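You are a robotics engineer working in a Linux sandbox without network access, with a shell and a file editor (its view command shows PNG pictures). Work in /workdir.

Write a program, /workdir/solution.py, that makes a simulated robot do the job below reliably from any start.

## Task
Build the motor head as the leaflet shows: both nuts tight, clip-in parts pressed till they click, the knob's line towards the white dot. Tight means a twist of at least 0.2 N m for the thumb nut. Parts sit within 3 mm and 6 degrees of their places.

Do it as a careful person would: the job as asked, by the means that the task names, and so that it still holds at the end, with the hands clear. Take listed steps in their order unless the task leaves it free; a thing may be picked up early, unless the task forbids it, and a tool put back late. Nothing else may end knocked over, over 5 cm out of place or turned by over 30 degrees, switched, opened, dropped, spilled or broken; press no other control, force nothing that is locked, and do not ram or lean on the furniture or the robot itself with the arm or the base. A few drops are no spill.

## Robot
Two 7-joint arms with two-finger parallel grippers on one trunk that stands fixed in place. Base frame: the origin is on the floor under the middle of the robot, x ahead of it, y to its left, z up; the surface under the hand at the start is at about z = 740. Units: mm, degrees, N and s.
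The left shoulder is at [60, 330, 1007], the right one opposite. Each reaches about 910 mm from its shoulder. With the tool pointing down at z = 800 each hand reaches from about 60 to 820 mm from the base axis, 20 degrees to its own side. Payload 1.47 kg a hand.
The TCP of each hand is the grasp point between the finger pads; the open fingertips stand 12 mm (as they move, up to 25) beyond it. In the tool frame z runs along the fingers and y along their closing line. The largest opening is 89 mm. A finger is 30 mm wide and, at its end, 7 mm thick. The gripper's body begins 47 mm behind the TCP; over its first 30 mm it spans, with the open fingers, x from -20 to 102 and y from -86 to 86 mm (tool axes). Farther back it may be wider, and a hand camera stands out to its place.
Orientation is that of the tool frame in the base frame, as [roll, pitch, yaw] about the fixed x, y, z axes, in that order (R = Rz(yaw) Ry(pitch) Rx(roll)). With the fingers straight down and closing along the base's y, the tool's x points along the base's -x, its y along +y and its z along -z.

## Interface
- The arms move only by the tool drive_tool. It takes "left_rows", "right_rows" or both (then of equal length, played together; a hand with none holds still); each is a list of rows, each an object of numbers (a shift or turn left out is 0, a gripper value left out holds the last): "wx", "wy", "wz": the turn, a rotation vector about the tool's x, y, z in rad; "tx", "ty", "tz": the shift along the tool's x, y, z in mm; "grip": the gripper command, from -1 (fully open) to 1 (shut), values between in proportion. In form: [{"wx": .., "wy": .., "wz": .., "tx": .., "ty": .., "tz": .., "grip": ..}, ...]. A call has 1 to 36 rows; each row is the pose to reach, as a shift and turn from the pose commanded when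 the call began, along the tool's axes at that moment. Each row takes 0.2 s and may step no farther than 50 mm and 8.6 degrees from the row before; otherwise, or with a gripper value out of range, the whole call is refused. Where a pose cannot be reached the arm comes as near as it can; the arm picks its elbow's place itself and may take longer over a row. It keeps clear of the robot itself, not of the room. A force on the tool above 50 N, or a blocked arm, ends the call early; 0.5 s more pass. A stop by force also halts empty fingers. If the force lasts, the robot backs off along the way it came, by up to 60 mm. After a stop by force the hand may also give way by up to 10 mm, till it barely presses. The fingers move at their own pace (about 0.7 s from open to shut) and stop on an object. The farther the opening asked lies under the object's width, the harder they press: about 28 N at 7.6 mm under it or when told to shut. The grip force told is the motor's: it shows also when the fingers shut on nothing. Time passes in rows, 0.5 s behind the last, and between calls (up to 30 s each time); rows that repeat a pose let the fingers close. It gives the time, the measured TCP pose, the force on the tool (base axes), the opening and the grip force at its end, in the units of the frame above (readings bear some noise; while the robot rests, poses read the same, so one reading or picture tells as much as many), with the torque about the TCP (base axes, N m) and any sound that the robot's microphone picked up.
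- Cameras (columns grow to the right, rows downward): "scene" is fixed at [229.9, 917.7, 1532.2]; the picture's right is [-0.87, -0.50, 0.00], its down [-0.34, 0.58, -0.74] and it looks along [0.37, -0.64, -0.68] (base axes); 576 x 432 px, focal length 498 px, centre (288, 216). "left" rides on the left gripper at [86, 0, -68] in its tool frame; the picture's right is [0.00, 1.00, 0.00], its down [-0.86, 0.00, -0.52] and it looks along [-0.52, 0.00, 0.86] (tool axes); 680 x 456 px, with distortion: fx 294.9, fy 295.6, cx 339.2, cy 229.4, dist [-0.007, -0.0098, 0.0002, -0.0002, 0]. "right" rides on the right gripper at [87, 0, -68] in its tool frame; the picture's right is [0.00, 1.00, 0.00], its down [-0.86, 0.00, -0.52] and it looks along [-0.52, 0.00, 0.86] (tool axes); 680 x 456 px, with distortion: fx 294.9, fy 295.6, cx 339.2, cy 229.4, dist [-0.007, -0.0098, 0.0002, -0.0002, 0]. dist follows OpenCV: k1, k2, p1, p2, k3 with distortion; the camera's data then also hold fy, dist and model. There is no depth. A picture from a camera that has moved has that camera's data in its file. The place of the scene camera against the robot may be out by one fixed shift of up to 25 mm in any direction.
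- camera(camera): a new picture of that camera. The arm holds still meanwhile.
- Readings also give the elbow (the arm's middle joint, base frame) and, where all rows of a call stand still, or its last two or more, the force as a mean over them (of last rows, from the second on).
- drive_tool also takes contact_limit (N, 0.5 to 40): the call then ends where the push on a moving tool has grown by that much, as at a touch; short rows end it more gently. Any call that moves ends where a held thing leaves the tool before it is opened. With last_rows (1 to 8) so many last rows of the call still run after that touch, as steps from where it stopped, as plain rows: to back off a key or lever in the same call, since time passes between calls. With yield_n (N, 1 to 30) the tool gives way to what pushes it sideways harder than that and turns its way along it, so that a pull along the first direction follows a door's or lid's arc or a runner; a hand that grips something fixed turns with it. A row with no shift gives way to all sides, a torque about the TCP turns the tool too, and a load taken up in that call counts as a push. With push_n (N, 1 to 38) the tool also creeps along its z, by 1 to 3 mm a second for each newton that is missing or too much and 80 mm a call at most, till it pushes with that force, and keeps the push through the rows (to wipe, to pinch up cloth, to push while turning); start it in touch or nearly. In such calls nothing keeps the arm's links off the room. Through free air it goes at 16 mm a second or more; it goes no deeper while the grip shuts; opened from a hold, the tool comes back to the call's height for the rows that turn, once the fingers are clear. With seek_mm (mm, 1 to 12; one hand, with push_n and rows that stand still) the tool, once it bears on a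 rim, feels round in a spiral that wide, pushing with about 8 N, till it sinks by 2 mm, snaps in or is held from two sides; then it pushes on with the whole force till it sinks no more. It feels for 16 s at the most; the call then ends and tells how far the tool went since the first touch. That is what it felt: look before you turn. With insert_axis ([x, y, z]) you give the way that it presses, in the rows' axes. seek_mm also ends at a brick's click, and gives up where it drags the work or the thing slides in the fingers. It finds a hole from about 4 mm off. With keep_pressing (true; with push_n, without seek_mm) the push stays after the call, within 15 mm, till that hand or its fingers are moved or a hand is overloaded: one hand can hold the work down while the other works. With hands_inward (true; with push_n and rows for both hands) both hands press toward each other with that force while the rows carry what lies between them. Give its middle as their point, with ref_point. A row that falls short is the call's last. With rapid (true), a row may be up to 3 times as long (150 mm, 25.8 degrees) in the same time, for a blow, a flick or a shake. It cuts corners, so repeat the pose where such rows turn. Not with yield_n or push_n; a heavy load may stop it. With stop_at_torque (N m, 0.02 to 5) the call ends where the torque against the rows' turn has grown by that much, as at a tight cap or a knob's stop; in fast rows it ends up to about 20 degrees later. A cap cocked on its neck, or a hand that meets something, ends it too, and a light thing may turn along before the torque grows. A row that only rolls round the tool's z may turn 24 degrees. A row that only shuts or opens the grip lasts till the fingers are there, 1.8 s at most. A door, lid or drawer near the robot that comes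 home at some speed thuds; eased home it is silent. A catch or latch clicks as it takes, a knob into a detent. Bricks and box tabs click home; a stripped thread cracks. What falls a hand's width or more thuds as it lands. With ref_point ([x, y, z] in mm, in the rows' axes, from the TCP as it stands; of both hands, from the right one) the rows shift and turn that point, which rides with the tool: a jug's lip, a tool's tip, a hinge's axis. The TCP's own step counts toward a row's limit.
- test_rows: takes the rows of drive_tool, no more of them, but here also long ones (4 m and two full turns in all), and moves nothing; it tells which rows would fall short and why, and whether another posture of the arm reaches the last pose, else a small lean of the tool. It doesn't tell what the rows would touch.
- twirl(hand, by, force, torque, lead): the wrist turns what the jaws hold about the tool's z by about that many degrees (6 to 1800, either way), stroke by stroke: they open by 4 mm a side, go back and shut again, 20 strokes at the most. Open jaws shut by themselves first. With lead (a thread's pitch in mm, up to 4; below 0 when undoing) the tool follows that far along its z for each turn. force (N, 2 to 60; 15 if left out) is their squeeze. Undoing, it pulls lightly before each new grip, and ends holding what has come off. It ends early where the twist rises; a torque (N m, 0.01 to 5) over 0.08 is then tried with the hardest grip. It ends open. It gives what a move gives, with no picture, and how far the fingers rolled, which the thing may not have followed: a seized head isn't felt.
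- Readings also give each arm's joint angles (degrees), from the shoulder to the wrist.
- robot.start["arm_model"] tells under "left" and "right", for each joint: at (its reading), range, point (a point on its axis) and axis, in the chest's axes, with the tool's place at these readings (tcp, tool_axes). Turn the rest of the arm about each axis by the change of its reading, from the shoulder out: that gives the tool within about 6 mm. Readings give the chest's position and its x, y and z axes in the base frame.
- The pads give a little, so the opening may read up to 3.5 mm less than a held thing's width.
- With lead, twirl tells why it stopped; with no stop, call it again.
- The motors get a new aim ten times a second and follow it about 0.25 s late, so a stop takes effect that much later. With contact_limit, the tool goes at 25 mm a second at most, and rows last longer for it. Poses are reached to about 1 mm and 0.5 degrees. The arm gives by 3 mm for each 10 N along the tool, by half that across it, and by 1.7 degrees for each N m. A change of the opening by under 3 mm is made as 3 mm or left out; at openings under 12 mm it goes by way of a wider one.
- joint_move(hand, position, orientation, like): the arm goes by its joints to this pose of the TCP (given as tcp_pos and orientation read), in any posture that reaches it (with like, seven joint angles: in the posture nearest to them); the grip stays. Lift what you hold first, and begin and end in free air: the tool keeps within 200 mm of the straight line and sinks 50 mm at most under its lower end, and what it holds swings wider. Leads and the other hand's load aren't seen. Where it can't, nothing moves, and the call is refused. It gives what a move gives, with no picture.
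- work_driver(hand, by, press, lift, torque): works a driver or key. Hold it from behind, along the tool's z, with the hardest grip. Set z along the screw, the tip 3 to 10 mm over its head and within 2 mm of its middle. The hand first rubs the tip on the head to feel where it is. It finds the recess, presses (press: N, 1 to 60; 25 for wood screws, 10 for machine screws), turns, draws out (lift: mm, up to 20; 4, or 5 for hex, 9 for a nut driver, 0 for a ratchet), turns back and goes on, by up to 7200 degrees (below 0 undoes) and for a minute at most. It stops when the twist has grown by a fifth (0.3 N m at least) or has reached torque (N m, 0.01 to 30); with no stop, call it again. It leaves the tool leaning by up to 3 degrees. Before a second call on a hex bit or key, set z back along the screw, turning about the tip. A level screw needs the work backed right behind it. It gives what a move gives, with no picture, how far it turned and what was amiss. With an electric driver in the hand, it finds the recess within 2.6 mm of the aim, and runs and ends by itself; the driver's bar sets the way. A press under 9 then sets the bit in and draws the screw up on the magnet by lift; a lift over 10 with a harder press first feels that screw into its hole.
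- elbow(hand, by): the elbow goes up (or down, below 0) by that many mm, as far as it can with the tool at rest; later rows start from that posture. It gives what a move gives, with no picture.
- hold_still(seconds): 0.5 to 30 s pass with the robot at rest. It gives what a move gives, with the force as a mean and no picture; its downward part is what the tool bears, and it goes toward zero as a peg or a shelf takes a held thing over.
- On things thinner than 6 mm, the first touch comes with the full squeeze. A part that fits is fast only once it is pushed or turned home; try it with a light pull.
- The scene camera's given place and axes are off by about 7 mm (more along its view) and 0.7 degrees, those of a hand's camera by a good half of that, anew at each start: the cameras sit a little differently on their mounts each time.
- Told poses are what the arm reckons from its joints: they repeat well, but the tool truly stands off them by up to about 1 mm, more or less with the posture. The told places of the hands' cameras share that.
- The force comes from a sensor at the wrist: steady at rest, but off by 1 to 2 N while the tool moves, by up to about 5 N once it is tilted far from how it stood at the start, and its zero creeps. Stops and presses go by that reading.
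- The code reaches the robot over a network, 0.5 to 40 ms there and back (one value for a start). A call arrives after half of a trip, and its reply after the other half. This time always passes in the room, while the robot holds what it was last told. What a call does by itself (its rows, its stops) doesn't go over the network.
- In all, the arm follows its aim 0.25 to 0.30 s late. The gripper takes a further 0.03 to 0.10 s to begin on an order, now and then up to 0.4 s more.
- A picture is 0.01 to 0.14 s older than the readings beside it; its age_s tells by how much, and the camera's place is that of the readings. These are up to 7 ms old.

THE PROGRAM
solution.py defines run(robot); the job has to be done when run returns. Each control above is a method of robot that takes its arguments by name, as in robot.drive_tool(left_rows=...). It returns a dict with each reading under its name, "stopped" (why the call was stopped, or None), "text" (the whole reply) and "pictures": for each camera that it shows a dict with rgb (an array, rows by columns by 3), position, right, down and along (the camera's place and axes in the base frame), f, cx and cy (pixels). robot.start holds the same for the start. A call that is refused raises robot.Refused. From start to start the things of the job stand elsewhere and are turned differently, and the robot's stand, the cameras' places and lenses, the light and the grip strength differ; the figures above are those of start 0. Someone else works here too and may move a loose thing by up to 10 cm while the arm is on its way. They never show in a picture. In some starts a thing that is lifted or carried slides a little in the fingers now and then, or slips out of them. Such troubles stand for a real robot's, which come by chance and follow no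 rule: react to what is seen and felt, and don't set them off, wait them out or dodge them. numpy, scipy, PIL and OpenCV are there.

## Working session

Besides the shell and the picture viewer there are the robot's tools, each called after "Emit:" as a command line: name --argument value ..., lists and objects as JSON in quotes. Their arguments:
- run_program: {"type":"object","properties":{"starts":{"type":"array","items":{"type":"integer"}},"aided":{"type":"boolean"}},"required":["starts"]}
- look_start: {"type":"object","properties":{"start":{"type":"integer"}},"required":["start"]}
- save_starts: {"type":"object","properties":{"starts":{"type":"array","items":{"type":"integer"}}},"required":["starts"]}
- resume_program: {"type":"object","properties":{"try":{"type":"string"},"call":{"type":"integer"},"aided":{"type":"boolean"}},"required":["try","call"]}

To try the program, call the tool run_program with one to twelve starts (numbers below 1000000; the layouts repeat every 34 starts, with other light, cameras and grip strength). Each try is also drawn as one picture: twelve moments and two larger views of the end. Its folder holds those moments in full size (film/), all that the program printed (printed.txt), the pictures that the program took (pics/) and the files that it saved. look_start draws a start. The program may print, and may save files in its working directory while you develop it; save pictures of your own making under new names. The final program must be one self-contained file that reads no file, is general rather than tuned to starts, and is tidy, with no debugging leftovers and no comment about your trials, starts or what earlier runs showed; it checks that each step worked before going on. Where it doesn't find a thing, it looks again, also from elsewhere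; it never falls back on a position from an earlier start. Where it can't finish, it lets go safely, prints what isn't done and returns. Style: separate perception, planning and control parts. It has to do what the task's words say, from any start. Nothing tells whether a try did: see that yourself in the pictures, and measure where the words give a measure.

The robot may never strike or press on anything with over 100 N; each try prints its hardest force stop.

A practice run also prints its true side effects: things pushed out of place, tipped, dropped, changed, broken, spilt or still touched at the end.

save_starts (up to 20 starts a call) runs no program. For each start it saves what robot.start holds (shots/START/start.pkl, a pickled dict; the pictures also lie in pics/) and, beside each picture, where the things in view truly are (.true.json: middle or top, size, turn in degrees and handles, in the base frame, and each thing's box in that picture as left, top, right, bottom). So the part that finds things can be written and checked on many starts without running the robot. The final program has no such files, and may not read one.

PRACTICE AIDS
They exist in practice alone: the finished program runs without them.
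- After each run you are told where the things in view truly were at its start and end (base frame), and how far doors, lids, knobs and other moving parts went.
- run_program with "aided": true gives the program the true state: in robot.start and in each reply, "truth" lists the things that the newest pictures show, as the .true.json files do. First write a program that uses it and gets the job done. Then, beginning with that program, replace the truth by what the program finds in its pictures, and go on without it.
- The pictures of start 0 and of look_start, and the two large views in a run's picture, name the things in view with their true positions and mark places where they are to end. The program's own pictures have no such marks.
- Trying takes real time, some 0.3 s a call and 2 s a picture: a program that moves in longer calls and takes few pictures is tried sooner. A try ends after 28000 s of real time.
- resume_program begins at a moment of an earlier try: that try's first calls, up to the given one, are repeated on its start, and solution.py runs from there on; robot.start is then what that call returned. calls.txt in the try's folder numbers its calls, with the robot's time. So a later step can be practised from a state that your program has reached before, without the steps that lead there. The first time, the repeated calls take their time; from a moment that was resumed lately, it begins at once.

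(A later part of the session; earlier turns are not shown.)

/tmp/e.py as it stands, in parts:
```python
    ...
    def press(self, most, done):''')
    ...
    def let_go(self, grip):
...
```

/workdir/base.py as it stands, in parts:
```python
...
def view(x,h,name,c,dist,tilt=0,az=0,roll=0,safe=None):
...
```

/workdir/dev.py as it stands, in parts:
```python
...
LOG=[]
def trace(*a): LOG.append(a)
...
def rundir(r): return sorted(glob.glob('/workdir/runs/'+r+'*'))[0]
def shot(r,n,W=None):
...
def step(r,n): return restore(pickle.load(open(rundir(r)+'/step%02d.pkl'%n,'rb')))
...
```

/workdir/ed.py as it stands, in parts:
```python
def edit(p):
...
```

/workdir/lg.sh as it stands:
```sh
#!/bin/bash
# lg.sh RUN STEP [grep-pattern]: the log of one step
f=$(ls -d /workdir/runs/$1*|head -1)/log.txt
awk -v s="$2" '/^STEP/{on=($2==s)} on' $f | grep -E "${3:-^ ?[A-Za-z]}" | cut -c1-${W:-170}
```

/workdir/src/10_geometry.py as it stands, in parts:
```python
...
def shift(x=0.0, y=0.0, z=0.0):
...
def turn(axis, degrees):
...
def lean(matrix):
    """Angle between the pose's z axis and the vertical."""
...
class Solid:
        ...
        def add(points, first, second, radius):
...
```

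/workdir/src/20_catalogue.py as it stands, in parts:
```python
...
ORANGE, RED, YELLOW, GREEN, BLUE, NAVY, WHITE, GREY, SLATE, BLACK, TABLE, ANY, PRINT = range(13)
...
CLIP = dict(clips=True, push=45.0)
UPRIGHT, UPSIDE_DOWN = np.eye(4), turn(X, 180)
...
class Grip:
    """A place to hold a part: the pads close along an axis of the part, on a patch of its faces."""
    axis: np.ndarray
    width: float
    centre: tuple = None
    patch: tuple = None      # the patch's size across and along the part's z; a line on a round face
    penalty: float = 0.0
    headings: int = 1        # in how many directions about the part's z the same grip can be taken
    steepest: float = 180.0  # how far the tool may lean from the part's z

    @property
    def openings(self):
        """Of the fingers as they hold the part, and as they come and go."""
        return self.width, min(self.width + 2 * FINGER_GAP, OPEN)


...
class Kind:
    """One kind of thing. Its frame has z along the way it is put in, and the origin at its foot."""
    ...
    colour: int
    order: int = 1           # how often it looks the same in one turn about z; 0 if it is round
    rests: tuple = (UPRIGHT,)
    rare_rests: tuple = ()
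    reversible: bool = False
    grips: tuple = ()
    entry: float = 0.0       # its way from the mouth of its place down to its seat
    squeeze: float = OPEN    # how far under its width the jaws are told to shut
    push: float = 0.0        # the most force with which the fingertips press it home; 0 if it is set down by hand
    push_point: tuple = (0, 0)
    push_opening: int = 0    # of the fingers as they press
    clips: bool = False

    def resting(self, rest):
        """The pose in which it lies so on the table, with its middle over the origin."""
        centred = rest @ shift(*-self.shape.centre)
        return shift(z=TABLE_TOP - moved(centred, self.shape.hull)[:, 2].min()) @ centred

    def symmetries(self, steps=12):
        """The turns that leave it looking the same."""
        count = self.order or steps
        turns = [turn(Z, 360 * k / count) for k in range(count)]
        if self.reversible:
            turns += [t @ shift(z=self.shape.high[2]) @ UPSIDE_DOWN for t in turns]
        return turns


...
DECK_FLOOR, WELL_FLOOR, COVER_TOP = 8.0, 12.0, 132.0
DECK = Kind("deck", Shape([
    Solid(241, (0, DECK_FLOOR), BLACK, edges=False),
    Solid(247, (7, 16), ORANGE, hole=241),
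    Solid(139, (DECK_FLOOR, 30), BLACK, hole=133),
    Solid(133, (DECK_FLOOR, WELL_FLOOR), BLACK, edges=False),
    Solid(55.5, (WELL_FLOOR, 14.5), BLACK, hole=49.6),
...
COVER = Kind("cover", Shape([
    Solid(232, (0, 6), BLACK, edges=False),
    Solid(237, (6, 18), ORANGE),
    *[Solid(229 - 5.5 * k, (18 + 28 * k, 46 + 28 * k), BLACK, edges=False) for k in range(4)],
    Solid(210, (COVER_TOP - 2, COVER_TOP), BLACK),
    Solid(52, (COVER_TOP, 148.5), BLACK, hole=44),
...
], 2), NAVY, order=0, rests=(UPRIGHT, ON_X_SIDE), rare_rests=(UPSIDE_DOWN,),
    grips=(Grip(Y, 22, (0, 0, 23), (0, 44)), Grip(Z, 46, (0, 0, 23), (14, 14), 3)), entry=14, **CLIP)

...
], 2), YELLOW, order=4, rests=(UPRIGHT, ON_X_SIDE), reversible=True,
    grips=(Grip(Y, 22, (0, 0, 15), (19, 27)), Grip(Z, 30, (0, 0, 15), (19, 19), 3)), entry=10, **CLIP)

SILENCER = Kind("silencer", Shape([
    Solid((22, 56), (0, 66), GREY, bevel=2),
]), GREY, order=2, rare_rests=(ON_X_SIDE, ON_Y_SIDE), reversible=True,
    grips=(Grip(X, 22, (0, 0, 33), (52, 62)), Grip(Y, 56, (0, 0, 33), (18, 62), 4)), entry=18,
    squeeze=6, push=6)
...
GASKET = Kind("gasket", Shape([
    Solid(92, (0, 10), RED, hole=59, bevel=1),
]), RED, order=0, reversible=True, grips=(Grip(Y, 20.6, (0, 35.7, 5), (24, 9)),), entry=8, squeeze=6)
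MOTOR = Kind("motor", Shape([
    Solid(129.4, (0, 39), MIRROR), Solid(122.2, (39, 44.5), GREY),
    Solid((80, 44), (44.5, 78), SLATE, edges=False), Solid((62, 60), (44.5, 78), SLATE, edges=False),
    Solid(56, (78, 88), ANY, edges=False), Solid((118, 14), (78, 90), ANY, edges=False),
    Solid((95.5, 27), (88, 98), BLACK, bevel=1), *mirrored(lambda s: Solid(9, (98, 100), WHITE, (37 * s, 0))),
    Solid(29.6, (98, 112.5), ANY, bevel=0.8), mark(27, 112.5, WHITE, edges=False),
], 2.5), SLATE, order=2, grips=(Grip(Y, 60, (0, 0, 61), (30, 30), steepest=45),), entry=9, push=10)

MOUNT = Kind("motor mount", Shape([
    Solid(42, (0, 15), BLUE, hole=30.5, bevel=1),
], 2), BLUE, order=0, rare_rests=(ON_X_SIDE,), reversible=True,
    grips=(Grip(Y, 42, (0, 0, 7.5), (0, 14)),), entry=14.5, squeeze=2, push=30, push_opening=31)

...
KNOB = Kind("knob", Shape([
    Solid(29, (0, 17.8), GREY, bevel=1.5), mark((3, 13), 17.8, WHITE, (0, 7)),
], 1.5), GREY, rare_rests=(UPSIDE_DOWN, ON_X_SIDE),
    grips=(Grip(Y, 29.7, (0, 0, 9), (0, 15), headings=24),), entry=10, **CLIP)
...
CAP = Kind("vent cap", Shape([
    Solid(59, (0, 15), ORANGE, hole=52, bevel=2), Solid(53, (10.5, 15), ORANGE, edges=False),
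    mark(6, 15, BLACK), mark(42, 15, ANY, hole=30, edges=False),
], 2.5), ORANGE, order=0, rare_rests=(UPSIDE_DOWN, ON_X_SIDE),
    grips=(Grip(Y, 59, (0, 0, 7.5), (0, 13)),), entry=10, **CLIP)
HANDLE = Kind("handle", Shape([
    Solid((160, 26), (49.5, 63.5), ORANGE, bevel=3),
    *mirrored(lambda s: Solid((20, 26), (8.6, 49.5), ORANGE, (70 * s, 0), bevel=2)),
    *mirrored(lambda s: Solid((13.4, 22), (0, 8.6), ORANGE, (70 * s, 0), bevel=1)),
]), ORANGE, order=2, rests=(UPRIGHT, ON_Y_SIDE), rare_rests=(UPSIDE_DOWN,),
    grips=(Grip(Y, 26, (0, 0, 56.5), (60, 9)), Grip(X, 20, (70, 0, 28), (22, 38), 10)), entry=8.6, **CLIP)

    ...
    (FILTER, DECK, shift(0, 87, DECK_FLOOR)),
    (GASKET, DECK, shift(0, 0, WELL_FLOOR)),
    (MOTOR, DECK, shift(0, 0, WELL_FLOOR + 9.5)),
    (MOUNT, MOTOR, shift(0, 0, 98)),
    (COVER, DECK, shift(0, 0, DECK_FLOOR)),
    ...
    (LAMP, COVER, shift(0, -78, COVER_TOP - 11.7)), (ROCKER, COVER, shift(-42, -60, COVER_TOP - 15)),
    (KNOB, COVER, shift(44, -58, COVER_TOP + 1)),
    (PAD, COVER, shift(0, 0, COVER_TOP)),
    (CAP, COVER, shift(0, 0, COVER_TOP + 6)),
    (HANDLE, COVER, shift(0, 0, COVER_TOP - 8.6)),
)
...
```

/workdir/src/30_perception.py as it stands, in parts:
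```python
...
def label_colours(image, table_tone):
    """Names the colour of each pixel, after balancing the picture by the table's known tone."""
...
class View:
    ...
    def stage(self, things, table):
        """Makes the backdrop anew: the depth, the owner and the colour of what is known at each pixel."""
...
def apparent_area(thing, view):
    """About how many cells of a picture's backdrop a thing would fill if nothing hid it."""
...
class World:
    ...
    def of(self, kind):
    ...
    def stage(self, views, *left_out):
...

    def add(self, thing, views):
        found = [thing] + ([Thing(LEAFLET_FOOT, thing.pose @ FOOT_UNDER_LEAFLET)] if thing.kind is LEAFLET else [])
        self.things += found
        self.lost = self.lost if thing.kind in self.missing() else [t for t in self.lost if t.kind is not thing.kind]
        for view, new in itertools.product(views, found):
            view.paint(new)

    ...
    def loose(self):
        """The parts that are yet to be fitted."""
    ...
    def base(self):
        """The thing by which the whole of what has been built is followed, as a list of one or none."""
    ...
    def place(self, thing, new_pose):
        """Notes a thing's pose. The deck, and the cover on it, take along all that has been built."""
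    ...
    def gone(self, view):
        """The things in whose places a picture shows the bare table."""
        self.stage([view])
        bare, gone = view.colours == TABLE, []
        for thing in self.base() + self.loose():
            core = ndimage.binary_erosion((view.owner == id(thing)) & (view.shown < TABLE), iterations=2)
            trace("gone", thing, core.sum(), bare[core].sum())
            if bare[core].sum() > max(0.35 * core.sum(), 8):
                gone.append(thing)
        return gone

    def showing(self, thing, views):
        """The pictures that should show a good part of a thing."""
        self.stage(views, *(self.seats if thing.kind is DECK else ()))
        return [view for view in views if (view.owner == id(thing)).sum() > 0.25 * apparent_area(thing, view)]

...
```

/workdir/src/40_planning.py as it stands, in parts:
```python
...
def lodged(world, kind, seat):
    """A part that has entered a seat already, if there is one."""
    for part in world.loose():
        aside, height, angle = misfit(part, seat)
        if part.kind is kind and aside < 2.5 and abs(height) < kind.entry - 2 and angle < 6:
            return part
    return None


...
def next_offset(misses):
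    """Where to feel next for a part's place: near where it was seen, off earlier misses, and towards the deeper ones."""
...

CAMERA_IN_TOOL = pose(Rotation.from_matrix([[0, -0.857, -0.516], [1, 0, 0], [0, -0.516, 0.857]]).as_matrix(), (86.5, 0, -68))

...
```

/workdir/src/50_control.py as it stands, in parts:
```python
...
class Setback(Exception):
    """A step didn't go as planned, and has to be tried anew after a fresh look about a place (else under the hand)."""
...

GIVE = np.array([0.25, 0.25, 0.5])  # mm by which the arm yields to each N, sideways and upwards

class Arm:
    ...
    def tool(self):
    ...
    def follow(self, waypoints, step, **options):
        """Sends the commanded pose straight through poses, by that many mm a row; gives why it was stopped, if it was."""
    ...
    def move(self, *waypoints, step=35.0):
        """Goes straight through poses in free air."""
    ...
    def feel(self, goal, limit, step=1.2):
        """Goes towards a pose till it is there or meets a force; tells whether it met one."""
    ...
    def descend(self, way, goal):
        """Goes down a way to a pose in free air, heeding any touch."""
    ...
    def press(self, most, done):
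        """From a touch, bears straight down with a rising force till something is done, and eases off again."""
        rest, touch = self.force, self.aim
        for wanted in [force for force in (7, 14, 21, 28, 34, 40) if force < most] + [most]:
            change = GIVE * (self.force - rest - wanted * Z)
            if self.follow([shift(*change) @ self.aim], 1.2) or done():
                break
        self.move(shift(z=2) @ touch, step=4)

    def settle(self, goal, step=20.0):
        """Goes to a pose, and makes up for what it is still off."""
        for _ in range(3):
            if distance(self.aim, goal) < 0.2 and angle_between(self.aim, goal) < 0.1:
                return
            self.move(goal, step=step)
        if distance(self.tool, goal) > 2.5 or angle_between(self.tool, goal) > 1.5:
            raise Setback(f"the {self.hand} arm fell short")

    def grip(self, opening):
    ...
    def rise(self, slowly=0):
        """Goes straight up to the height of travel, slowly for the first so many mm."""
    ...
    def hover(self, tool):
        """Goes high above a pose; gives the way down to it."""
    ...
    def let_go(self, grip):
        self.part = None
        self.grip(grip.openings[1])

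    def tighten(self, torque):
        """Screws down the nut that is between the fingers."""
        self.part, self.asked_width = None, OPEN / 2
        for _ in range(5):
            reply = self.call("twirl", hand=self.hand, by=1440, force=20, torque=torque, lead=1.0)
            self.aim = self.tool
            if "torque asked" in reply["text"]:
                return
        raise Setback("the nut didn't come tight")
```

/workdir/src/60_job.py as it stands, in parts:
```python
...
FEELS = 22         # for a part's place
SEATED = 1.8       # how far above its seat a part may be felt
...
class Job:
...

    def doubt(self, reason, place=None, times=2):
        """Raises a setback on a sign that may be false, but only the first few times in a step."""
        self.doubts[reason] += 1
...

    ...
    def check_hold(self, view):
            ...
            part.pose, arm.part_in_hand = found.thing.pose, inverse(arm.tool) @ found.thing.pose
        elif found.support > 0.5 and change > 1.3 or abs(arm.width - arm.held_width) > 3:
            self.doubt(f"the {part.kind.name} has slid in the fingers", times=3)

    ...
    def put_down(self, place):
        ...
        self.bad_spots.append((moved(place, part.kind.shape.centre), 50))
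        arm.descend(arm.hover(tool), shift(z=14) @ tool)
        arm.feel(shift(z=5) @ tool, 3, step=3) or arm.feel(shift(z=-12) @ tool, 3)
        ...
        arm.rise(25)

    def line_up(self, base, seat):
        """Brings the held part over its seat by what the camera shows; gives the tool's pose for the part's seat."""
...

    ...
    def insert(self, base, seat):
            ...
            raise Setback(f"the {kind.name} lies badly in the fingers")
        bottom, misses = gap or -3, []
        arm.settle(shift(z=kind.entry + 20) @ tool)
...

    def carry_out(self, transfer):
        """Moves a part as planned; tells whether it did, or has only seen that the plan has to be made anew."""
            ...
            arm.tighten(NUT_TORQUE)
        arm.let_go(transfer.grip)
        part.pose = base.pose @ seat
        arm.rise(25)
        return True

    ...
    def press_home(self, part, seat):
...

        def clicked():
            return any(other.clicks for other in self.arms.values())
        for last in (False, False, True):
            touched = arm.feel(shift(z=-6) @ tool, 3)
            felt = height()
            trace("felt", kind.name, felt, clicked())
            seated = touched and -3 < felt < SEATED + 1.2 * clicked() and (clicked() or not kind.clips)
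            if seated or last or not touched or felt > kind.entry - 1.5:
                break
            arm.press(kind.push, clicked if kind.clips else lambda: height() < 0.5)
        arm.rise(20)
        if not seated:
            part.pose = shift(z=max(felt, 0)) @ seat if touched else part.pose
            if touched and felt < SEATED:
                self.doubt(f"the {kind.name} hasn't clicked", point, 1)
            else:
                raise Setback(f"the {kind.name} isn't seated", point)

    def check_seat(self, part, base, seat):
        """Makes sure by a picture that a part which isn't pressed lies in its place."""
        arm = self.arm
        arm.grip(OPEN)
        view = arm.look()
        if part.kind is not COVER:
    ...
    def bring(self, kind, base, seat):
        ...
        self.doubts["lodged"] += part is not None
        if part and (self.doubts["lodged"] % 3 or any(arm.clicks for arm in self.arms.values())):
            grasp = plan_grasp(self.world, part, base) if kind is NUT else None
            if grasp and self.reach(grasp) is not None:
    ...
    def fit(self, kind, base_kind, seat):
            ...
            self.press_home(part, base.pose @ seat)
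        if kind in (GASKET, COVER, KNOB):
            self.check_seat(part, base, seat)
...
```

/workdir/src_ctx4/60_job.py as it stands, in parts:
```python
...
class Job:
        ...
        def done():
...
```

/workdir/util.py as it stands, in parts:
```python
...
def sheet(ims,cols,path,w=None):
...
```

```bash
cd /workdir && W=200 ./lg.sh 023_start42 3 '.' | grep -v "camera" | head -48; grep -n "reversible" src/*.py
```

```text
STEP 3 capacitor call 317 sim 607 cpu 102
 plan capacitor 33.53
TRANSFER capacitor [ 614.91 -198.07  751.  ] lean 90 right tilt 15>15 w22 to table [465.08  26.5  751.  ]
  #318 618s l joint dq2 p[ 268.6  620.3 1081.1] F[-0.4  0.   0.5] w0.0  
  #319 621s r joint dq1 p[ 625.6 -195.   936.2] F[-0.3  0.3 -0.5] w88.7  
 track capacitor q5.4 s0.93 d[-0.82  0.62  0.  ] r[ 0.   -0.   -0.02] i083_capacitor
  #321 628s r drive 28r tx=-32.79 ty=-1.96 tz=122.33 contact_limit=6 p[ 624.8 -192.2  809.5] F[-0.2 -0.4 -0.3] w88.7  
 track capacitor q6.2 s0.90 d[ 0.32 -0.18  0.  ] r[0.   0.   0.23] i084_capacitor
  #323 630s r drive 2r grip=0.28  p[ 624.9 -192.3  809.5] F[-0.2 -0.3 -0.2] w32.0  
  #324 631s r drive 2r tx=0.23 ty=0.24 tz=0.06  p[ 624.9 -192.3  809.5] F[-0.4 -0.2 -0.3] w32.0  
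  #325 633s r drive 9r tx=-9.32 tz=34.77 contact_limit=5 p[ 625.3 -192.1  773.9] F[-0.2 -0.4 -0.5] w32.0  
  #326 635s r drive 5r tx=-1.67 ty=1.09 tz=4.05 contact_limit=5 p[ 624.9 -193.5  769.2] F[-0.4  0.5 -0.4] w32.0  
  #327 636s r drive 2r grip=1.00  p[ 624.9 -193.5  769.2] F[-0.4  0.5 -0.3] w21.9  
  #328 638s r drive 5r tx=5.18 tz=-19.32  p[ 625.  -193.3  789.7] F[-0.2 -0.2 -0.6] w21.9  
  #329 640s r drive 9r tx=41.46 ty=-0.09 tz=-155.33  p[ 624.8 -193.3  950.2] F[ 0.  -0.2  0. ] w21.9  
  #330 643s r joint dq2 p[475.4  21.  950.3] F[ 0.1  0.  -0.5] w21.9  
  #331 651s r drive 36r tx=-42.07 tz=157.02 contact_limit=6 p[474.6  20.7 795.2] F[-0.2 -0.7 -0.4] w22.4 STOP 
SETBACK the right hand met something on its way down call 331
 DIFF capacitor [484.  15. 761.] in deck [ 162. -119.   -2.] yaw 57.0 tilt 122.0 model off [ 0.3  0.  16. ]
  #333 652s r drive 4r tx=3.93 tz=-14.48  p[475.1  19.8 810.6] F[-0.1 -0.7 -0.6] w22.4  
  #334 655s r drive 9r tx=36.62 tz=-134.77  p[475.2  20.8 950.9] F[ 0.  -0.4 -0.8] w22.4  
  #335 658s r joint dq3 p[ 454.9 -190.2  950.1] F[-0.1 -0.6 -0.7] w22.4  
  #336 665s r drive 36r tx=-42.07 tz=157.02 contact_limit=6 p[ 454.7 -189.5  794.5] F[-0.6 -0.6 -0.4] w22.4 STOP 
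SETBACK the right hand met something on its way down call 336
 DIFF capacitor [ 461. -199.  761.] in deck [ 376. -142.   -2.] yaw 28.0 tilt 121.0 model off [-0.6 -0.2 15.3]
  #338 667s r drive 4r tx=3.93 ty=0.03 tz=-14.48  p[ 454.6 -189.5  809.9] F[-0.4 -0.3 -0.7] w22.4  
  #339 669s r drive 9r tx=36.97 ty=0.15 tz=-135.88  p[ 454.8 -189.4  950.5] F[-0.4  0.4 -0.7] w22.4  
  #340 672s r joint dq1 p[ 575.  -104.7  950.4] F[-0.5 -0.7 -0.3] w22.4  
  #341 680s r drive 36r tx=-42.07 tz=157.02 contact_limit=6 p[ 575.1 -104.5  794.3] F[ 0.5 -0.4  0. ] w22.4 STOP 
SETBACK the right hand met something on its way down call 341
 DIFF capacitor [ 585. -110.  761.] in deck [287. -18.  -2.] yaw 58.0 tilt 120.0 model off [-0.2 -0.1 15.1]
  #343 682s r drive 4r tx=3.93 tz=-14.48  p[ 575.1 -104.6  809.5] F[ 0.  -0.5 -0.8] w22.4  
  #344 684s r drive 9r tx=36.94 ty=-0.09 tz=-136.16  p[ 574.1 -104.6  950.7] F[ 0.  -0.7 -0.3] w22.4  
  #345 688s r joint dq1 p[ 665.9 -230.   950. ] F[ 0.   0.2 -0.4] w22.4  
  #346 696s r drive 36r tx=-42.07 tz=157.02 contact_limit=6 p[ 666.6 -230.3  792.9] F[-0.3 -0.3  0. ] w22.4 STOP 
SETBACK the right hand met something on its way down call 346
 DIFF capacitor [ 654. -230.  761.] in deck [407.  51.  -2.] yaw -92.0 tilt 117.0 model off [ 1.4 -0.3 13.7]
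  #348 697s r drive 4r tx=3.91 ty=-0.05 tz=-14.48  p[ 665.8 -229.8  808.1] F[-0.2 -0.6 -0.3] w22.4  
  #349 700s r drive 9r tx=36.31 ty=-0.98 tz=-137.65  p[ 665.4 -229.3  950.4] F[ 0.  -0.5 -0.4] w22.4  
  #350 703s r joint dq6 p[ 473.7 -399.9  950. ] F[ 0.2 -0.3 -0.5] w22.4  
  #351 711s r drive 36r tx=-42.07 tz=157.02 contact_limit=6 p[ 473.8 -399.7  792. ] F[ 0.5 -0.4  0. ] w22.4 STOP 
SETBACK the right hand met something on its way down call 351
 DIFF capacitor [ 480. -389.  760.] in deck [ 566. -123.   -3.] yaw 148.0 tilt 116.0 model off [-0.6 -1.  13.8]
  #353 713s r drive 4r tx=3.91 ty=-0.03 tz=-14.48  p[ 473.7 -399.7  807.5] F[ 0.5 -0.6 -0.2] w21.9  
  #354 715s r drive 9r tx=37.37 ty=-0.15 tz=-138.30  p[ 474.1 -400.   950.4] F[ 0.4 -0.4 -0.2] w21.9  
  #355 719s r joint dq0 p[ 676.1 -364.9  950. ] F[-0.2 -0.2 -0.7] w21.9  
  #356 727s r drive 36r tx=-42.07 tz=157.02 contact_limit=6 p[ 675.5 -364.9  791.5] F[-0.4 -0.2  0.3] w21.9 STOP 
SETBACK the right hand met something on its way down call 356
src/20_catalogue.py:45:    reversible: bool = False
src/20_catalogue.py:63:        if self.reversible:
src/20_catalogue.py:164:], 2), YELLOW, order=4, rests=(UPRIGHT, ON_X_SIDE), reversible=True,
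src/20_catalogue.py:169:]), GREY, order=2, rare_rests=(ON_X_SIDE, ON_Y_SIDE), reversible=True,
src/20_catalogue.py:182:]), RED, order=0, reversible=True, grips=(Grip(Y, 20.6, (0, 35.7, 5), (24, 9)),), entry=8, squeeze=6)
src/20_catalogue.py:194:], 2), BLUE, order=0, rare_rests=(ON_X_SIDE,), reversible=True,
src/20_catalogue.py:219:], 2), YELLOW, order=0, rare_rests=(ON_X_SIDE,), reversible=True,
src/30_perception.py:468:        if kind.order == 1 or lean(poses[way]) > 45 and not kind.reversible:
src/40_planning.py:399:        span = 360 / (kind.order or 360) if standing else 180 if kind.reversible else 360
```

```bash
cd /workdir && for r in 36 38 39 42 45 50; do grep -B3 "has been moved" runs/023_start$r/log.txt | grep -E "camera|gone|SETB" | cut -c1-70 | sed "s/^/$r /"; done | head -50; sed -n 8,50p src/30_perception.py
```

```text
36   #1134 camera
36  gone? handle 1424 1328
36 SETBACK the handle has been moved call 1134
38   #483 camera
38  gone? handle 1063 484
38 SETBACK the handle has been moved call 483
38   #680 camera
38  gone? handle 1166 440
38 SETBACK the handle has been moved call 680
42   #77 camera
42  gone? vent cap 100 48
42 SETBACK the vent cap has been moved call 77
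42   #92 camera
42  gone? vent cap 100 59
42 SETBACK the vent cap has been moved call 92
45   #329 camera
45  gone? cover 645 491
45 SETBACK the cover has been moved call 329
45   #340 camera
45  gone? cover 645 490
45 SETBACK the cover has been moved call 340
50   #221 camera
50  gone? silencer 957 367
50 SETBACK the silencer has been moved call 221
FARTHEST = 980  # how far ahead of the robot things are looked for


def likelihoods():
    """Log of the chance that a surface of each colour (rows) is labelled with each colour (columns)."""
    chances = np.full((PRINT + 1, ANY + 1), 0.01)
    for colour in (ORANGE, RED, YELLOW, GREEN, BLUE, NAVY):
        chances[colour, [colour, BLACK]] = 0.85, 0.03
    neutrals = [WHITE, GREY, SLATE, BLACK]
    chances[WHITE, neutrals] = 0.55, 0.3, 0.06, 0.01
    chances[GREY, [TABLE, ANY, *neutrals]] = 0.025, 0.035, 0.04, 0.5, 0.33, 0.04
    chances[SLATE, neutrals] = 0.01, 0.08, 0.62, 0.2
    chances[BLACK, neutrals] = 0.005, 0.02, 0.3, 0.6
    chances[TABLE, [TABLE, ANY, *neutrals]] = 0.88, 0.02, 0.01, 0.015, 0.02, 0.02
    chances[[ANY, PRINT]] = 0.025
    chances[ANY, [TABLE, ANY, *neutrals]] = 0.14, 0.1, 0.12, 0.16, 0.16, 0.16
    chances[PRINT, [TABLE, ANY, *neutrals]] = 0.02, 0.04, 0.42, 0.22, 0.09, 0.06
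    chances[[BLUE, NAVY, NAVY, ORANGE], [NAVY, BLUE, BLACK, RED]] = 0.06, 0.06, 0.1, 0.03
    return np.log(chances).astype(np.float32)


LIKELIHOOD = likelihoods()


def hue_saturation_value(image):
    hue, saturation, value = cv2.split(cv2.cvtColor(image.astype(np.float32), cv2.COLOR_RGB2HSV))
    return (hue + 30) % 360 - 30, saturation, value


def label_colours(image, table_tone):
    """Names the colour of each pixel, after balancing the picture by the table's known tone."""
    hue, saturation, value = hue_saturation_value(image * (140, 110, 90) / table_tone)
    labels = np.select([value > 215, value > 125, value > 60], [WHITE, GREY, SLATE], BLACK)
    tinted = (saturation > 0.22) & (value * saturation > 14)
    labels[tinted] = ANY
    for colour, low, high, least in ((TABLE, 12, 36, 0), (ORANGE, 13, 35, 0.58), (RED, -20, 13, 0.48),
                                     (YELLOW, 35, 72, 0.45), (GREEN, 80, 160, 0.3), (BLUE, 195, 225, 0.42),
                                     (NAVY, 225, 265, 0.3)):
        labels[tinted & (hue > low) & (hue <= high) & (saturation > least)] = colour
    labels[(labels == ORANGE) & (value < 75)] = TABLE
    return labels.astype(np.int8)
```

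```bash
cd /workdir && cat > /tmp/g.py <<'E'
from dev import *
ims=[]
for run,n,k in (('023_start36',1134,HANDLE),('023_start38',483,HANDLE),('023_start38',680,HANDLE),('023_start42',77,CAP),('023_start45',329,COVER),('023_start50',221,SILENCER)):
    W,v,d=shot(run,n);W.stage([v]);im=v.image.astype(np.uint8)[...,::-1].copy()
    for t in W.of(k):
        core=ndimage.binary_erosion((v.owner==id(t))&(v.shown<TABLE),iterations=2)
        m=cv2.resize(core.astype(np.uint8),im.shape[1::-1],interpolation=cv2.INTER_NEAREST)
        cs,_=cv2.findContours(m,cv2.RETR_LIST,cv2.CHAIN_APPROX_NONE);cv2.drawContours(im,cs,-1,(255,255,0),1)
    ims.append(cv2.resize(im,None,fx=.7,fy=.7,interpolation=cv2.INTER_AREA))
sheet(ims,3,'v/a.png')
E
./py /tmp/g.py
```

```text
(no output)
```

View /workdir/v/a.png

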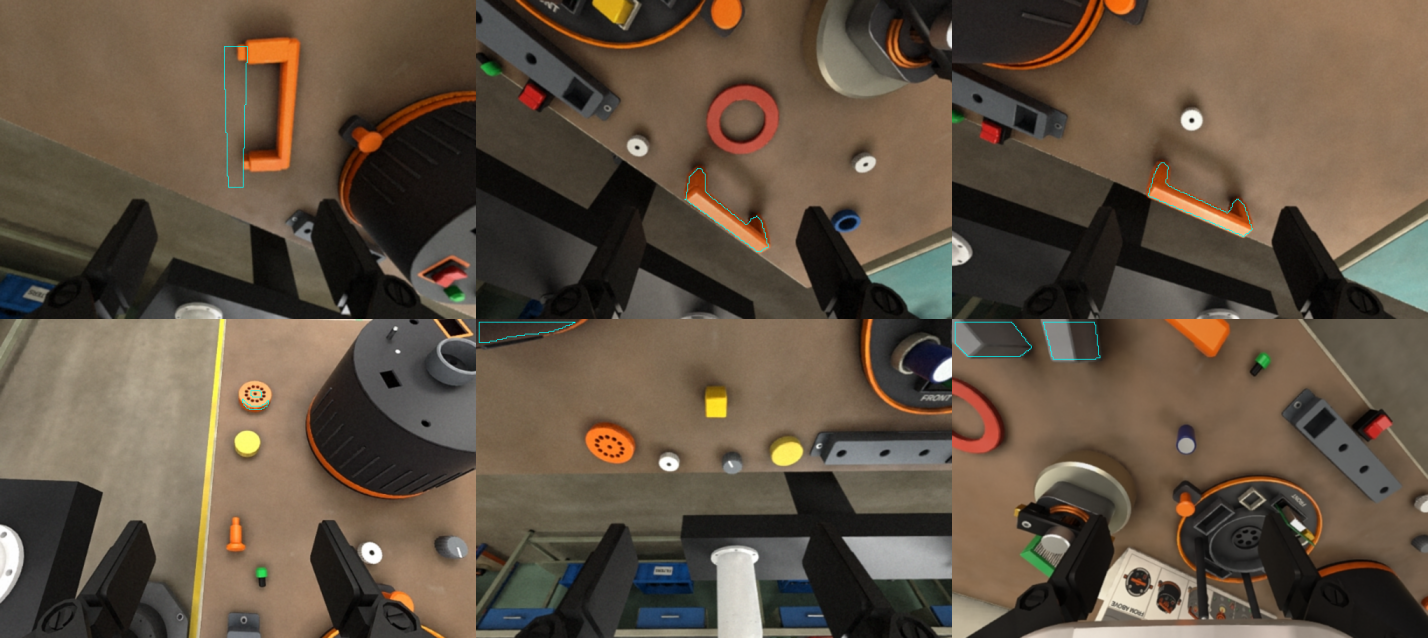

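```bash
cd /workdir && cat ed.py && sed -n 52,155p src/30_perception.py && sed -n 378,520p src/30_perception.py
```

```text
def edit(p):
    import glob
    p=glob.glob('/workdir/src/%s*'%p)[0] if p[0].isdigit() else p
    def rep(a,b):
        s=open(p).read();assert s.count(a)==1,(a,s.count(a));open(p,'w').write(s.replace(a,b))
    def cut(a,b,new):
        s=open(p).read();assert s.count(a)==1,(a,s.count(a));i=s.index(a);j=s.index(b,i+1) if b else len(s);open(p,'w').write(s[:i]+new+s[j:])
    return rep,cut
class Camera:
    """What has been learnt of a hand's camera: how it sits against its told place, and how the table looks in it."""
    offset: np.ndarray = field(default_factory=lambda: np.eye(4))
    pivot: np.ndarray = field(default_factory=lambda: np.zeros(3))
    table_tone: np.ndarray = field(default_factory=lambda: np.array([140.0, 110.0, 90.0]))


class View:
    """One picture of a hand's camera, freed of distortion, with what is known to be in it."""

    def __init__(self, picture, camera, hand):
        self.camera, self.hand = camera, hand
        axes = np.stack([picture["right"], picture["down"], picture["along"]], 1)
        self.told = pose(Rotation.from_matrix(axes).as_matrix(), picture["position"])
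        self.focal = np.array([picture["f"], picture.get("fy", picture["f"])], np.float32)
        self.middle = np.array([picture["cx"], picture["cy"]], np.float32) - 0.5
        lens = np.array([[self.focal[0], 0, self.middle[0]], [0, self.focal[1], self.middle[1]], [0, 0, 1]])
        self.size = np.array(picture["rgb"].shape[1::-1])
        maps = cv2.initUndistortRectifyMap(lens, np.asarray(picture.get("dist", np.zeros(5)), float), None, lens,
                                           tuple(self.size), cv2.CV_32FC1)
        straight = cv2.remap(picture["rgb"].astype(np.float32), *maps, cv2.INTER_CUBIC, borderMode=cv2.BORDER_REPLICATE)
        self.image = cv2.GaussianBlur(np.clip(straight, 0, 255), (0, 0), 0.6)
        small = cv2.resize(self.image, tuple(self.size // COARSE), interpolation=cv2.INTER_AREA)
        hue, saturation, value = hue_saturation_value(small)
        brown = (hue > 15) & (hue < 42) & (saturation > 0.22) & (saturation < 0.58) & (value > 60)
        if brown.mean() > 0.06:
            camera.table_tone = np.median(small[brown], 0)
        self.colours = label_colours(small, camera.table_tone)
        self.stage([], None)

    @property
    def pose(self):
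        return self.told @ self.camera.offset

    @property
    def eye(self):
        return self.pose[:3, 3]

    def project(self, points):
        """Pixels of points, and whether they are in the picture."""
        return self.pixels_of(moved(inverse(self.pose), points))

    def pixels_of(self, local):
        depth = np.maximum(local[..., 2], 1)
        u, v = (local[..., k] / depth * self.focal[k] + self.middle[k] for k in (0, 1))
        return np.stack([u, v], -1), (depth > 15) & (u > 3) & (v > 3) & (u < self.size[0] - 4) & (v < self.size[1] - 4)

    def rays(self, low, high):
        """The lines of sight through a window of the backdrop."""
        cells = np.stack(np.meshgrid(np.arange(low[0], high[0]), np.arange(low[1], high[1])), -1)
        flat = ((cells + 0.5) * COARSE - 0.5 - self.middle) / self.focal
        return unit(np.concatenate([flat, np.ones_like(flat[..., :1])], -1)) @ self.pose[:3, :3].T

    def stage(self, things, table):
        """Makes the backdrop anew: the depth, the owner and the colour of what is known at each pixel."""
        shape = self.colours.shape
        self.depth, self.owner = np.full(shape, np.inf, np.float32), np.zeros(shape, np.int64)
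        self.shown = np.full(shape, ANY, np.int8)
        if table is not None:
            rays = self.rays((0, 0), shape[::-1])
            ground = self.eye + rays * (TABLE_TOP - self.eye[2]) / np.minimum(rays[..., 2:], -1e-3)
            self.shown[table.inset(ground) > 0] = TABLE
        for thing in [self.hand, *things]:
            self.paint(thing)

    def paint(self, thing):
        """Adds a thing to the backdrop."""
        back, to_camera = inverse(thing.pose), inverse(self.pose) @ thing.pose
        eye = moved(back, self.eye)
        for solid in thing.kind.shape.solids:
            local = moved(to_camera, solid.hull_points())
            if local[:, 2].max() < 15 or (thing is self.hand and solid.clearance(eye) < 10):
                continue
            pixels = (local[:, :2] / np.maximum(local[:, 2:], 5) * self.focal + self.middle) / COARSE
            low, high = (np.clip(p, 0, self.size // COARSE).astype(int) for p in (pixels.min(0), pixels.max(0) + 1))
            if (high <= low).any():
                continue
            rays = self.rays(low, high).reshape(-1, 3) @ back[:3, :3].T
            depth = solid.hit(eye, np.where(np.abs(rays) < 1e-9, 1e-9, rays)).reshape((high - low)[::-1])
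            window = np.s_[low[1]:high[1], low[0]:high[0]]
            nearer = depth < self.depth[window]
            self.depth[window][nearer], self.owner[window][nearer] = depth[nearer], id(thing)
            self.shown[window][nearer] = solid.colour

    def cell(self, pixels):
        """Indices into the backdrop."""
        return tuple(np.clip((pixels[..., k] + 0.5) / COARSE, 0, int(self.size[k]) // COARSE - 1).astype(int) for k in (1, 0))

    def hidden(self, pixels, ranges, thing=None):
        """Whether something else stands before points at these pixels and distances."""
        cell = self.cell(pixels)
        return (self.depth[cell] < ranges - 2) & (self.owner[cell] != id(thing))

    def gain(self, colour, pixels):
        """How much better a colour explains pixels than the backdrop does."""
        cell = self.cell(pixels)
        return LIKELIHOOD[colour, self.colours[cell]] - LIKELIHOOD[self.shown[cell], self.colours[cell]]

    def sample(self, pixels):
        pixels = pixels.astype(np.float32)
        return cv2.remap(self.image, pixels[..., 0], pixels[..., 1], cv2.INTER_LINEAR, borderMode=cv2.BORDER_REPLICATE)


@dataclass


def face_pointer(thing, views):
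    """Turns an upright thing about its axis till its y axis lies under the bright line on its top."""
    angles = np.arange(0, 360, 2.0)
    spokes = np.stack([-np.sin(np.radians(angles)), np.cos(np.radians(angles)), 0 * angles], 1)
    points = moved(thing.pose, np.arange(4, 12.1, 2)[:, None, None] * spokes + thing.kind.shape.high[2] * Z)
    profile = np.zeros(len(angles))
    for view in views:
        pixels, seen = view.project(points)
        ranges = np.linalg.norm(points - view.eye, axis=2)
        if (seen & ~view.hidden(pixels, ranges, thing)).all():
            brightness = view.sample(pixels).mean((0, 2))
            profile += (brightness / np.median(brightness) - 1) * (200 / ranges.mean()) ** 2
    if profile.max() > 0:
        bright = np.maximum(profile - 0.5 * profile.max(), 0) * (spokes @ spokes[profile.argmax()] > 0.85)
        thing.pose = thing.pose @ turn(Z, heading(bright @ spokes) - 90)


@dataclass(eq=False)
class Finding:
    """A thing as the pictures suggest it, with the gain over the backdrop and the share of its edges seen."""
    thing: Thing
    gain: float
    pixels: float
    support: float
    edges: float

    @property
    def quality(self):
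        unseen = self.thing.kind.shape.radius ** 2
        return (self.gain + 3 * self.support * self.pixels) / (self.pixels + 0.5 * unseen)

    @property
    def weight(self):
        return self.gain * (1 + self.support)

    @property
    def credible(self):
        return self.quality > 2.5 and self.support > 0.45 or self.quality > 1.8 and self.support > 0.62

    @property
    def sure(self):
        return self.quality > 4 and self.support > 0.65


def judge(thing, views, rare=False, freedom=PLANAR, reaches=(4, 3, 2, 1.5, 1)):
    """Fits a supposed thing to the pictures' edges and tells how well it explains them."""
    borne_out, edges = fit_edges([thing], views, freedom, reaches)[0]
    if thing.kind is KNOB and lean(thing.pose) < 30:
        face_pointer(thing, views)
    gain, pixels = (value[0] for value in colour_gain(thing.kind, thing.pose[None], views, 1500))
    return Finding(thing, gain - (0.15 * abs(gain) if rare else 0), pixels, borne_out / (edges + 6), edges)


def best_turned(thing, views):
    """The thing turned where it is to the other heading that best explains the colours."""
    angles = np.arange(4, 357, 2) if lean(thing.pose) < 45 and thing.kind.shape.radius > 120 else [180]
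    poses = np.array([twisted(thing.pose, np.r_[np.zeros(5), np.radians(a)], thing.centre) for a in angles])
    return Thing(thing.kind, poses[colour_gain(thing.kind, poses, views, 1500)[0].argmax()])


def loosened(finding, views):
    """The finding, or a tilted one if that fits better: a part may lean on another, or over the table's edge."""
    kind, start = finding.thing.kind, finding.thing.pose
    if finding.support > 0.72 or kind.shape.radius > 100 or len(views) < 2:
        return finding
    leaning = twisted(start, np.vstack([np.zeros(6), tumbling(0)[3:], -tumbling(0)[3:]]), finding.thing.centre)
    tilted = judge(Thing(kind, climb(kind, views, leaning, tumbling(3))), views, freedom=FREE)
    on_top = moved(tilted.thing.pose, kind.shape.hull)[:, 2].min() < TABLE_TOP + 4
    return tilted if on_top and tilted.support > finding.support + 0.12 and tilted.gain > finding.gain else finding


def overlap(thing, others):
    """The share of a thing's surface that lies inside other things."""
    points = moved(thing.pose, colour_samples(thing.kind)[0])
    return float(np.mean(clearance(points, others) < -2))


def examine(kind, views, spot, rare):
    """The likeliest of the usual or the rare ways in which a kind may lie near a spot."""
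    poses = []
    for rest in kind.rare_rests if rare else kind.rests:
        span = 360 if abs(rest[2, 2]) < 0.99 else 360 / (kind.order or 360)
        headings = np.arange(0, span, 15 if kind.shape.radius > 100 else 30)
        starts = [shift(*spot[:2]) @ turn(Z, angle) @ kind.resting(rest) for angle in headings]
        poses.append(climb(kind, views, starts, sliding(0.22 * kind.shape.radius)))
    gains, findings = colour_gain(kind, np.array(poses).reshape(-1, 4, 4), views, 600)[0], []
    for way in np.flatnonzero(gains >= 0.6 * gains.max(initial=1)):
        findings.append(judge(Thing(kind, poses[way]), views, rare))
        if kind.order == 1 or lean(poses[way]) > 45 and not kind.reversible:
            findings.append(judge(best_turned(findings[-1].thing, views), views, rare))
    return findings


def search(kind, views, others, low, high, places=(), count=5):
    """Looks for a kind within a rectangle of the table and at given places; gives the best finding, if any."""
    findings = [judge(Thing(kind, place), views, freedom=0.01 * PLANAR, reaches=(1.5, 1)) for place in places
                if all(distance(other.pose, place) > 25 for other in others if other.kind is kind)]
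    for rare, spot in itertools.product((False, True), likely_spots(kind, views, low, high, count)):
        if not any(f.sure and (rare or f.support > 0.8) for f in findings):
            findings += [f for f in examine(kind, views, spot, rare) if overlap(f.thing, others) < 0.2]
    if not findings:
        return None
    best = max(findings, key=lambda f: f.quality)
    rivals = [f for f in findings if np.linalg.norm(f.thing.centre - best.thing.centre) < kind.shape.radius]
    return loosened(max(rivals, key=lambda f: f.weight), views)


def search_aloft(kind, views, others, low, high):
    """Looks for a kind that may lie anyhow on top of other things, within a rectangle; gives the best finding."""
    spacing = max(kind.shape.radius / 5, 4)
    grid = np.stack([ground_grid(low, high, spacing, z) for z in np.arange(TABLE_TOP, TABLE_TOP + 190, spacing)])
    score = ndimage.gaussian_filter(colour_votes(kind, views, grid) * (clearance(grid, others, 1) > 0), 1.2)
    turns, findings = [pose(r) @ shift(*-kind.shape.centre) for r in Rotation.create_group("I").as_matrix()], []
    for _ in range(3):
        spot = grid[np.unravel_index(score.argmax(), score.shape)]
        score *= np.linalg.norm(grid - spot, axis=-1) > kind.shape.radius
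        rough = climb(kind, views, shift(*spot) @ np.array(turns), tumbling(0.25 * kind.shape.radius))
        middle = moved(rough, kind.shape.centre)
        for starts in ([rough], shift(*middle) @ np.array(turns)):
            thing = Thing(kind, climb(kind, views, starts, tumbling(0.08 * kind.shape.radius)))
            findings.append(judge(thing, views, freedom=FREE))
    return max((f for f in findings if overlap(f.thing, others) < 0.25), key=lambda f: f.weight, default=None)


def apparent_area(thing, view):
    """About how many cells of a picture's backdrop a thing would fill if nothing hid it."""
    shape = thing.kind.shape
    area = np.prod(np.sort(shape.high - shape.low)[:2])
    return area * (view.focal[0] / COARSE / np.linalg.norm(thing.centre - view.eye)) ** 2


def outline_change(view, before, after):
    """How far the outline of a thing lies, on average, from that of another in a picture (mm)."""
    masks = []
    for thing in (before, after):
        view.stage([thing], None)
        masks.append(view.owner == id(thing))
    rim = masks[0] & ~ndimage.binary_erosion(masks[0])
    cell = COARSE * np.linalg.norm(before.centre - view.eye) / view.focal[0]
    return cell * (masks[0] ^ masks[1]).sum() / max(rim.sum(), 10)
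```

```bash
cd /workdir && cat > /tmp/e1.py <<'E'
from ed import edit
rep,cut=edit('20')
rep('''    steepest: float = 180.0  # how far the tool may lean from the part's z
''','''    steepest: float = 180.0  # how far the tool may lean from the part's z
    way_out: float = 0.0     # how far the hand backs out before it rises, since a finger may lie under the part
''')
rep('''    reversible: bool = False
''','''    reversible: bool = False  # whether it looks the same upside down
''')
rep('''    push: float = 0.0        # the most''','''    touch: float = 4.0       # the force with which its place is felt for
    push: float = 0.0        # the most''')
rep('''    clips: bool = False

''','''    clips: bool = False
    tight: bool = False      # whether it needs a push all the way in; upside down it drops in and doesn't click

''')
cut('''        turns = [turn(Z, 360 * k / count) for k in range(count)]''','''

@dataclass(eq=False)
class Thing''','''        return [turn(Z, 360 * k / count) for k in range(count)]

    def reversal(self):
        """The turn that makes its two ends change places."""
        return shift(z=self.shape.high[2]) @ UPSIDE_DOWN
''')
rep('''(14, 14), 3)), entry=14, **CLIP)''','''(14, 14), 3)), entry=14, tight=True, **CLIP)''')
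rep('''(19, 19), 3)), entry=10, **CLIP)''','''(19, 19), 3)), entry=10, tight=True, **CLIP)''')
rep('''steepest=45),), entry=9, push=10)''','''steepest=45),), entry=12, push=10)''')
rep('''entry=14.5, squeeze=2, push=30, push_opening=31)''','''entry=14, squeeze=3, touch=2, push=20, push_opening=26)''')
rep('''(22, 38), 10)), entry=8.6''','''(22, 38), 10, way_out=50)), entry=8.6''')
rep('''    (GASKET, DECK, shift(0, 0, WELL_FLOOR)),
    (MOTOR, DECK, shift(0, 0, WELL_FLOOR + 9.5)),
    (MOUNT, MOTOR, shift(0, 0, 98)),''','''    (GASKET, DECK, shift(0, 0, WELL_FLOOR)),
    (MOTOR, DECK, shift(0, 0, WELL_FLOOR + 6)),
    (MOUNT, MOTOR, shift(0, 0, 98.5)),''')
rep('''COVER_TOP + 1)),''','''COVER_TOP + 0.2)),''')
rep('''COVER_TOP - 8.6)),''','''COVER_TOP - 8)),''')

rep,cut=edit('30')
rep('''        self.colours = label_colours(small, camera.table_tone)
''','''        self.colours = label_colours(small, camera.table_tone)
        self.bare = (self.colours == TABLE) & (np.abs(small.mean(2) / camera.table_tone.mean() - 0.97) < 0.25)
''')
cut('''        bare, gone = view.colours == TABLE, []''','''    def showing''','''        gone = []
        for thing in self.base() + self.loose():
            core = ndimage.binary_erosion((view.owner == id(thing)) & (view.shown < TABLE), iterations=2)
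            trace("gone", thing, core.sum(), view.bare[core].sum())
            if view.bare[core].sum() > max(0.35 * core.sum(), 0.08 * apparent_area(thing, view), 8):
                gone.append(thing)
        return gone

''')
rep('''    def add(self, thing, views):
''','''    def add(self, thing, views):
        if thing.kind.reversible and lean(thing.pose) > 120:
            thing.pose = thing.pose @ thing.kind.reversal()
''')

rep,cut=edit('40')
rep('''if standing else 180 if kind.reversible else 360''','''if standing else 360''')
rep('''abs(height) < kind.entry - 2 and angle < 6''','''abs(height) < kind.entry - 1 and angle < 6''')
rep('''CAMERA_IN_TOOL = ''','''def promising(kind, height, misses):
    """Whether a part that has stopped at a height is likely to have found the mouth of its place."""
    heights = [h for _, h in misses]
    return height < kind.entry - 1.2 or len(heights) > 1 and height < min(min(heights) + 0.3, max(heights) - 0.8)


CAMERA_IN_TOOL = ''')

rep,cut=edit('50')
rep('GIVE = np.array([0.25, 0.25, 0.5])','GIVE = np.array([0.35, 0.35, 0.5])')
cut('''        rest, touch = self.force, self.aim''','''    def settle''','''        rest = self.force
        for wanted in [force for force in (7, 14, 21, 28, 34, 40) if force < most] + [most]:
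            change = GIVE * (self.force - rest - wanted * Z)
            if self.follow([shift(*change) @ self.aim], 1.2) or done():
                break
        self.follow([shift(*GIVE * (self.force - rest) * (1, 1, 1.2)) @ self.aim], 3)

''')
rep('''        self.grip(grip.openings[1])

    def tighten''','''        self.grip(grip.openings[1])

    def leave(self, grip):
        """Lets go of the part, and takes the hand up."""
        self.let_go(grip)
        if grip.way_out and lean(self.tool) < 165:
            self.move(self.aim @ shift(z=-grip.way_out), step=6)
        self.rise(25)

    def turn_over(self):
        """Notes that the held part's ends are the other way round."""
        self.part_in_hand = self.part_in_hand @ self.part.kind.reversal()
        self.part.pose = self.tool @ self.part_in_hand

    def tighten''')

rep,cut=edit('60')
rep('''    def doubt(self''','''    @property
    def clicked(self):
        """Whether a click has been heard in this step."""
        return any(arm.clicks for arm in self.arms.values())

    def doubt(self''')
rep('change > 1.3 or','change > 1.9 or')
cut('''        arm.descend(arm.hover(tool), shift(z=14) @ tool)''','''    def line_up''','''        early = 24 + 10 * self.doubts["any"]
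        arm.descend(arm.hover(tool), shift(z=early) @ tool)
        arm.feel(shift(z=5) @ tool, 3, step=3) or arm.feel(shift(z=-12) @ tool, 3)
        if arm.tool[2, 3] > tool[2, 3] + 4:
            arm.feel(tool, 7)
        off = abs(arm.tool[2, 3] - tool[2, 3])
        trace("set down", arm.tool[2, 3] - tool[2, 3])
        self.bad_spots.pop()
        arm.part, part.pose = None, place
        arm.leave(self.transfer.grip)
        if off > 4:
            self.doubt(f"the {part.kind.name} didn't come down as it was held", part.centre)

''')
cut('''        bottom, misses = gap or -3, []''','''    def carry_out''','''        bottom, inside, misses = gap or -3, max(kind.entry - 3.5, gap + 0.5), []

        def height():
            return arm.tool[2, 3] - tool[2, 3]
        arm.settle(shift(z=kind.entry + 20) @ tool)
        if arm.feel(shift(z=kind.entry + 6) @ tool, kind.touch, step=3):
            raise Setback(f"the {kind.name} met something above its place")
        for _ in range(FEELS):
            aim = shift(*next_offset(misses)) @ tool
            if misses:
                arm.move(shift(z=3) @ arm.aim, shift(z=misses[-1][1] + 3) @ aim, step=3)
            arm.feel(shift(z=bottom) @ aim, kind.touch)
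            offset = arm.tool[:3, 3] - tool[:3, 3]
            trace("peck", kind.name, aim, tool, offset, gap)
            shove = 36 if kind.tight else 10 if kind.clips and len(misses) > 3 else 0
            if shove and offset[2] >= inside and promising(kind, offset[2], misses):
                arm.press(shove, lambda: height() < inside)
                trace("shoved", height())
            if height() < inside:
                break
            misses.append(((offset + aim[:3, 3] - tool[:3, 3]) * (0.5, 0.5, 0), offset[2]))
        else:
            raise Setback(f"the {kind.name} didn't go into its place")
        if height() > gap + 1:
            arm.feel(shift(z=bottom - 3 - height()) @ arm.aim, 3 * kind.touch)
        trace("lowered", kind.name, height())
        if kind.tight and offset[2] < 2 and not self.clicked:
            arm.press(30, lambda: self.clicked)
            if not self.clicked:
                arm.turn_over()
                raise Setback(f"the {kind.name} is upside down")

''')
rep('''        arm.let_go(transfer.grip)
        part.pose = base.pose @ seat
        arm.rise(25)
        return True''','''        arm.part, part.pose = None, base.pose @ seat
        arm.leave(transfer.grip)
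        return True''')
cut('''
        def clicked():
            return any(other.clicks''','''    def check_seat''','''        for last in (False, False, True):
            touched = arm.feel(shift(z=-6) @ tool, 3)
            felt = height()
            trace("felt", kind.name, felt, self.clicked)
            down = touched and -3 < felt < SEATED + 1.2 * self.clicked
            entered = touched and felt < kind.entry - (0 if kind.tight else 1.5)
            if down and (self.clicked or not kind.clips) or last or not entered:
                break
            arm.press(kind.push, lambda: self.clicked if kind.clips else height() < 0.5)
            arm.move(shift(z=3) @ arm.aim, step=3)
        arm.rise(20)
        if not down:
            part.pose = shift(z=max(felt, 0)) @ seat if touched else part.pose
            raise Setback(f"the {kind.name} isn't seated", point)
        if kind.tight and not self.clicked:
            part.pose = seat @ kind.reversal()
            raise Setback(f"the {kind.name} is upside down", point)
        if kind.clips and not self.clicked:
            self.doubt(f"the {kind.name} hasn't clicked", point, 2)

''')
rep('''any(arm.clicks for arm in self.arms.values())):
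            grasp''','''self.clicked):
            grasp''')
rep('''        if kind in (GASKET, COVER, KNOB):''','''        if kind in (GASKET, MOUNT, COVER, KNOB):''')
E
./py /tmp/e1.py && grep -n "let_go" src/*.py
cat > /tmp/g2.py <<'E'
from dev import *
import re
for run in ('36','38','42','45','50','39'):
    run='023_start'+run;L=open(rundir(run)+'/log.txt').read()
    ns=[int(n) for n in re.findall(r'#(\d+) camera\n gone\?',L)]
    out=[]
    for n in ns:
        W,v,d=shot(run,n);LOG.clear();g=W.gone(v)
        out+=[(n,a[1].kind.name,int(a[2]),int(a[3]),a[1] in g) for a in LOG if a[0]=='gone' and a[3]>.2*a[2]+3]
    print(run,len(ns),out)
E
./py /tmp/g2.py
```

```text
src/50_control.py:206:            self.let_go(grip)
src/50_control.py:211:    def let_go(self, grip):
src/50_control.py:217:        self.let_go(grip)
023_start36 6 [(1134, 'handle', 1424, 1309, True)]
023_start38 5 []
023_start42 5 []
023_start45 8 []
023_start50 2 []
023_start39 1 []
```

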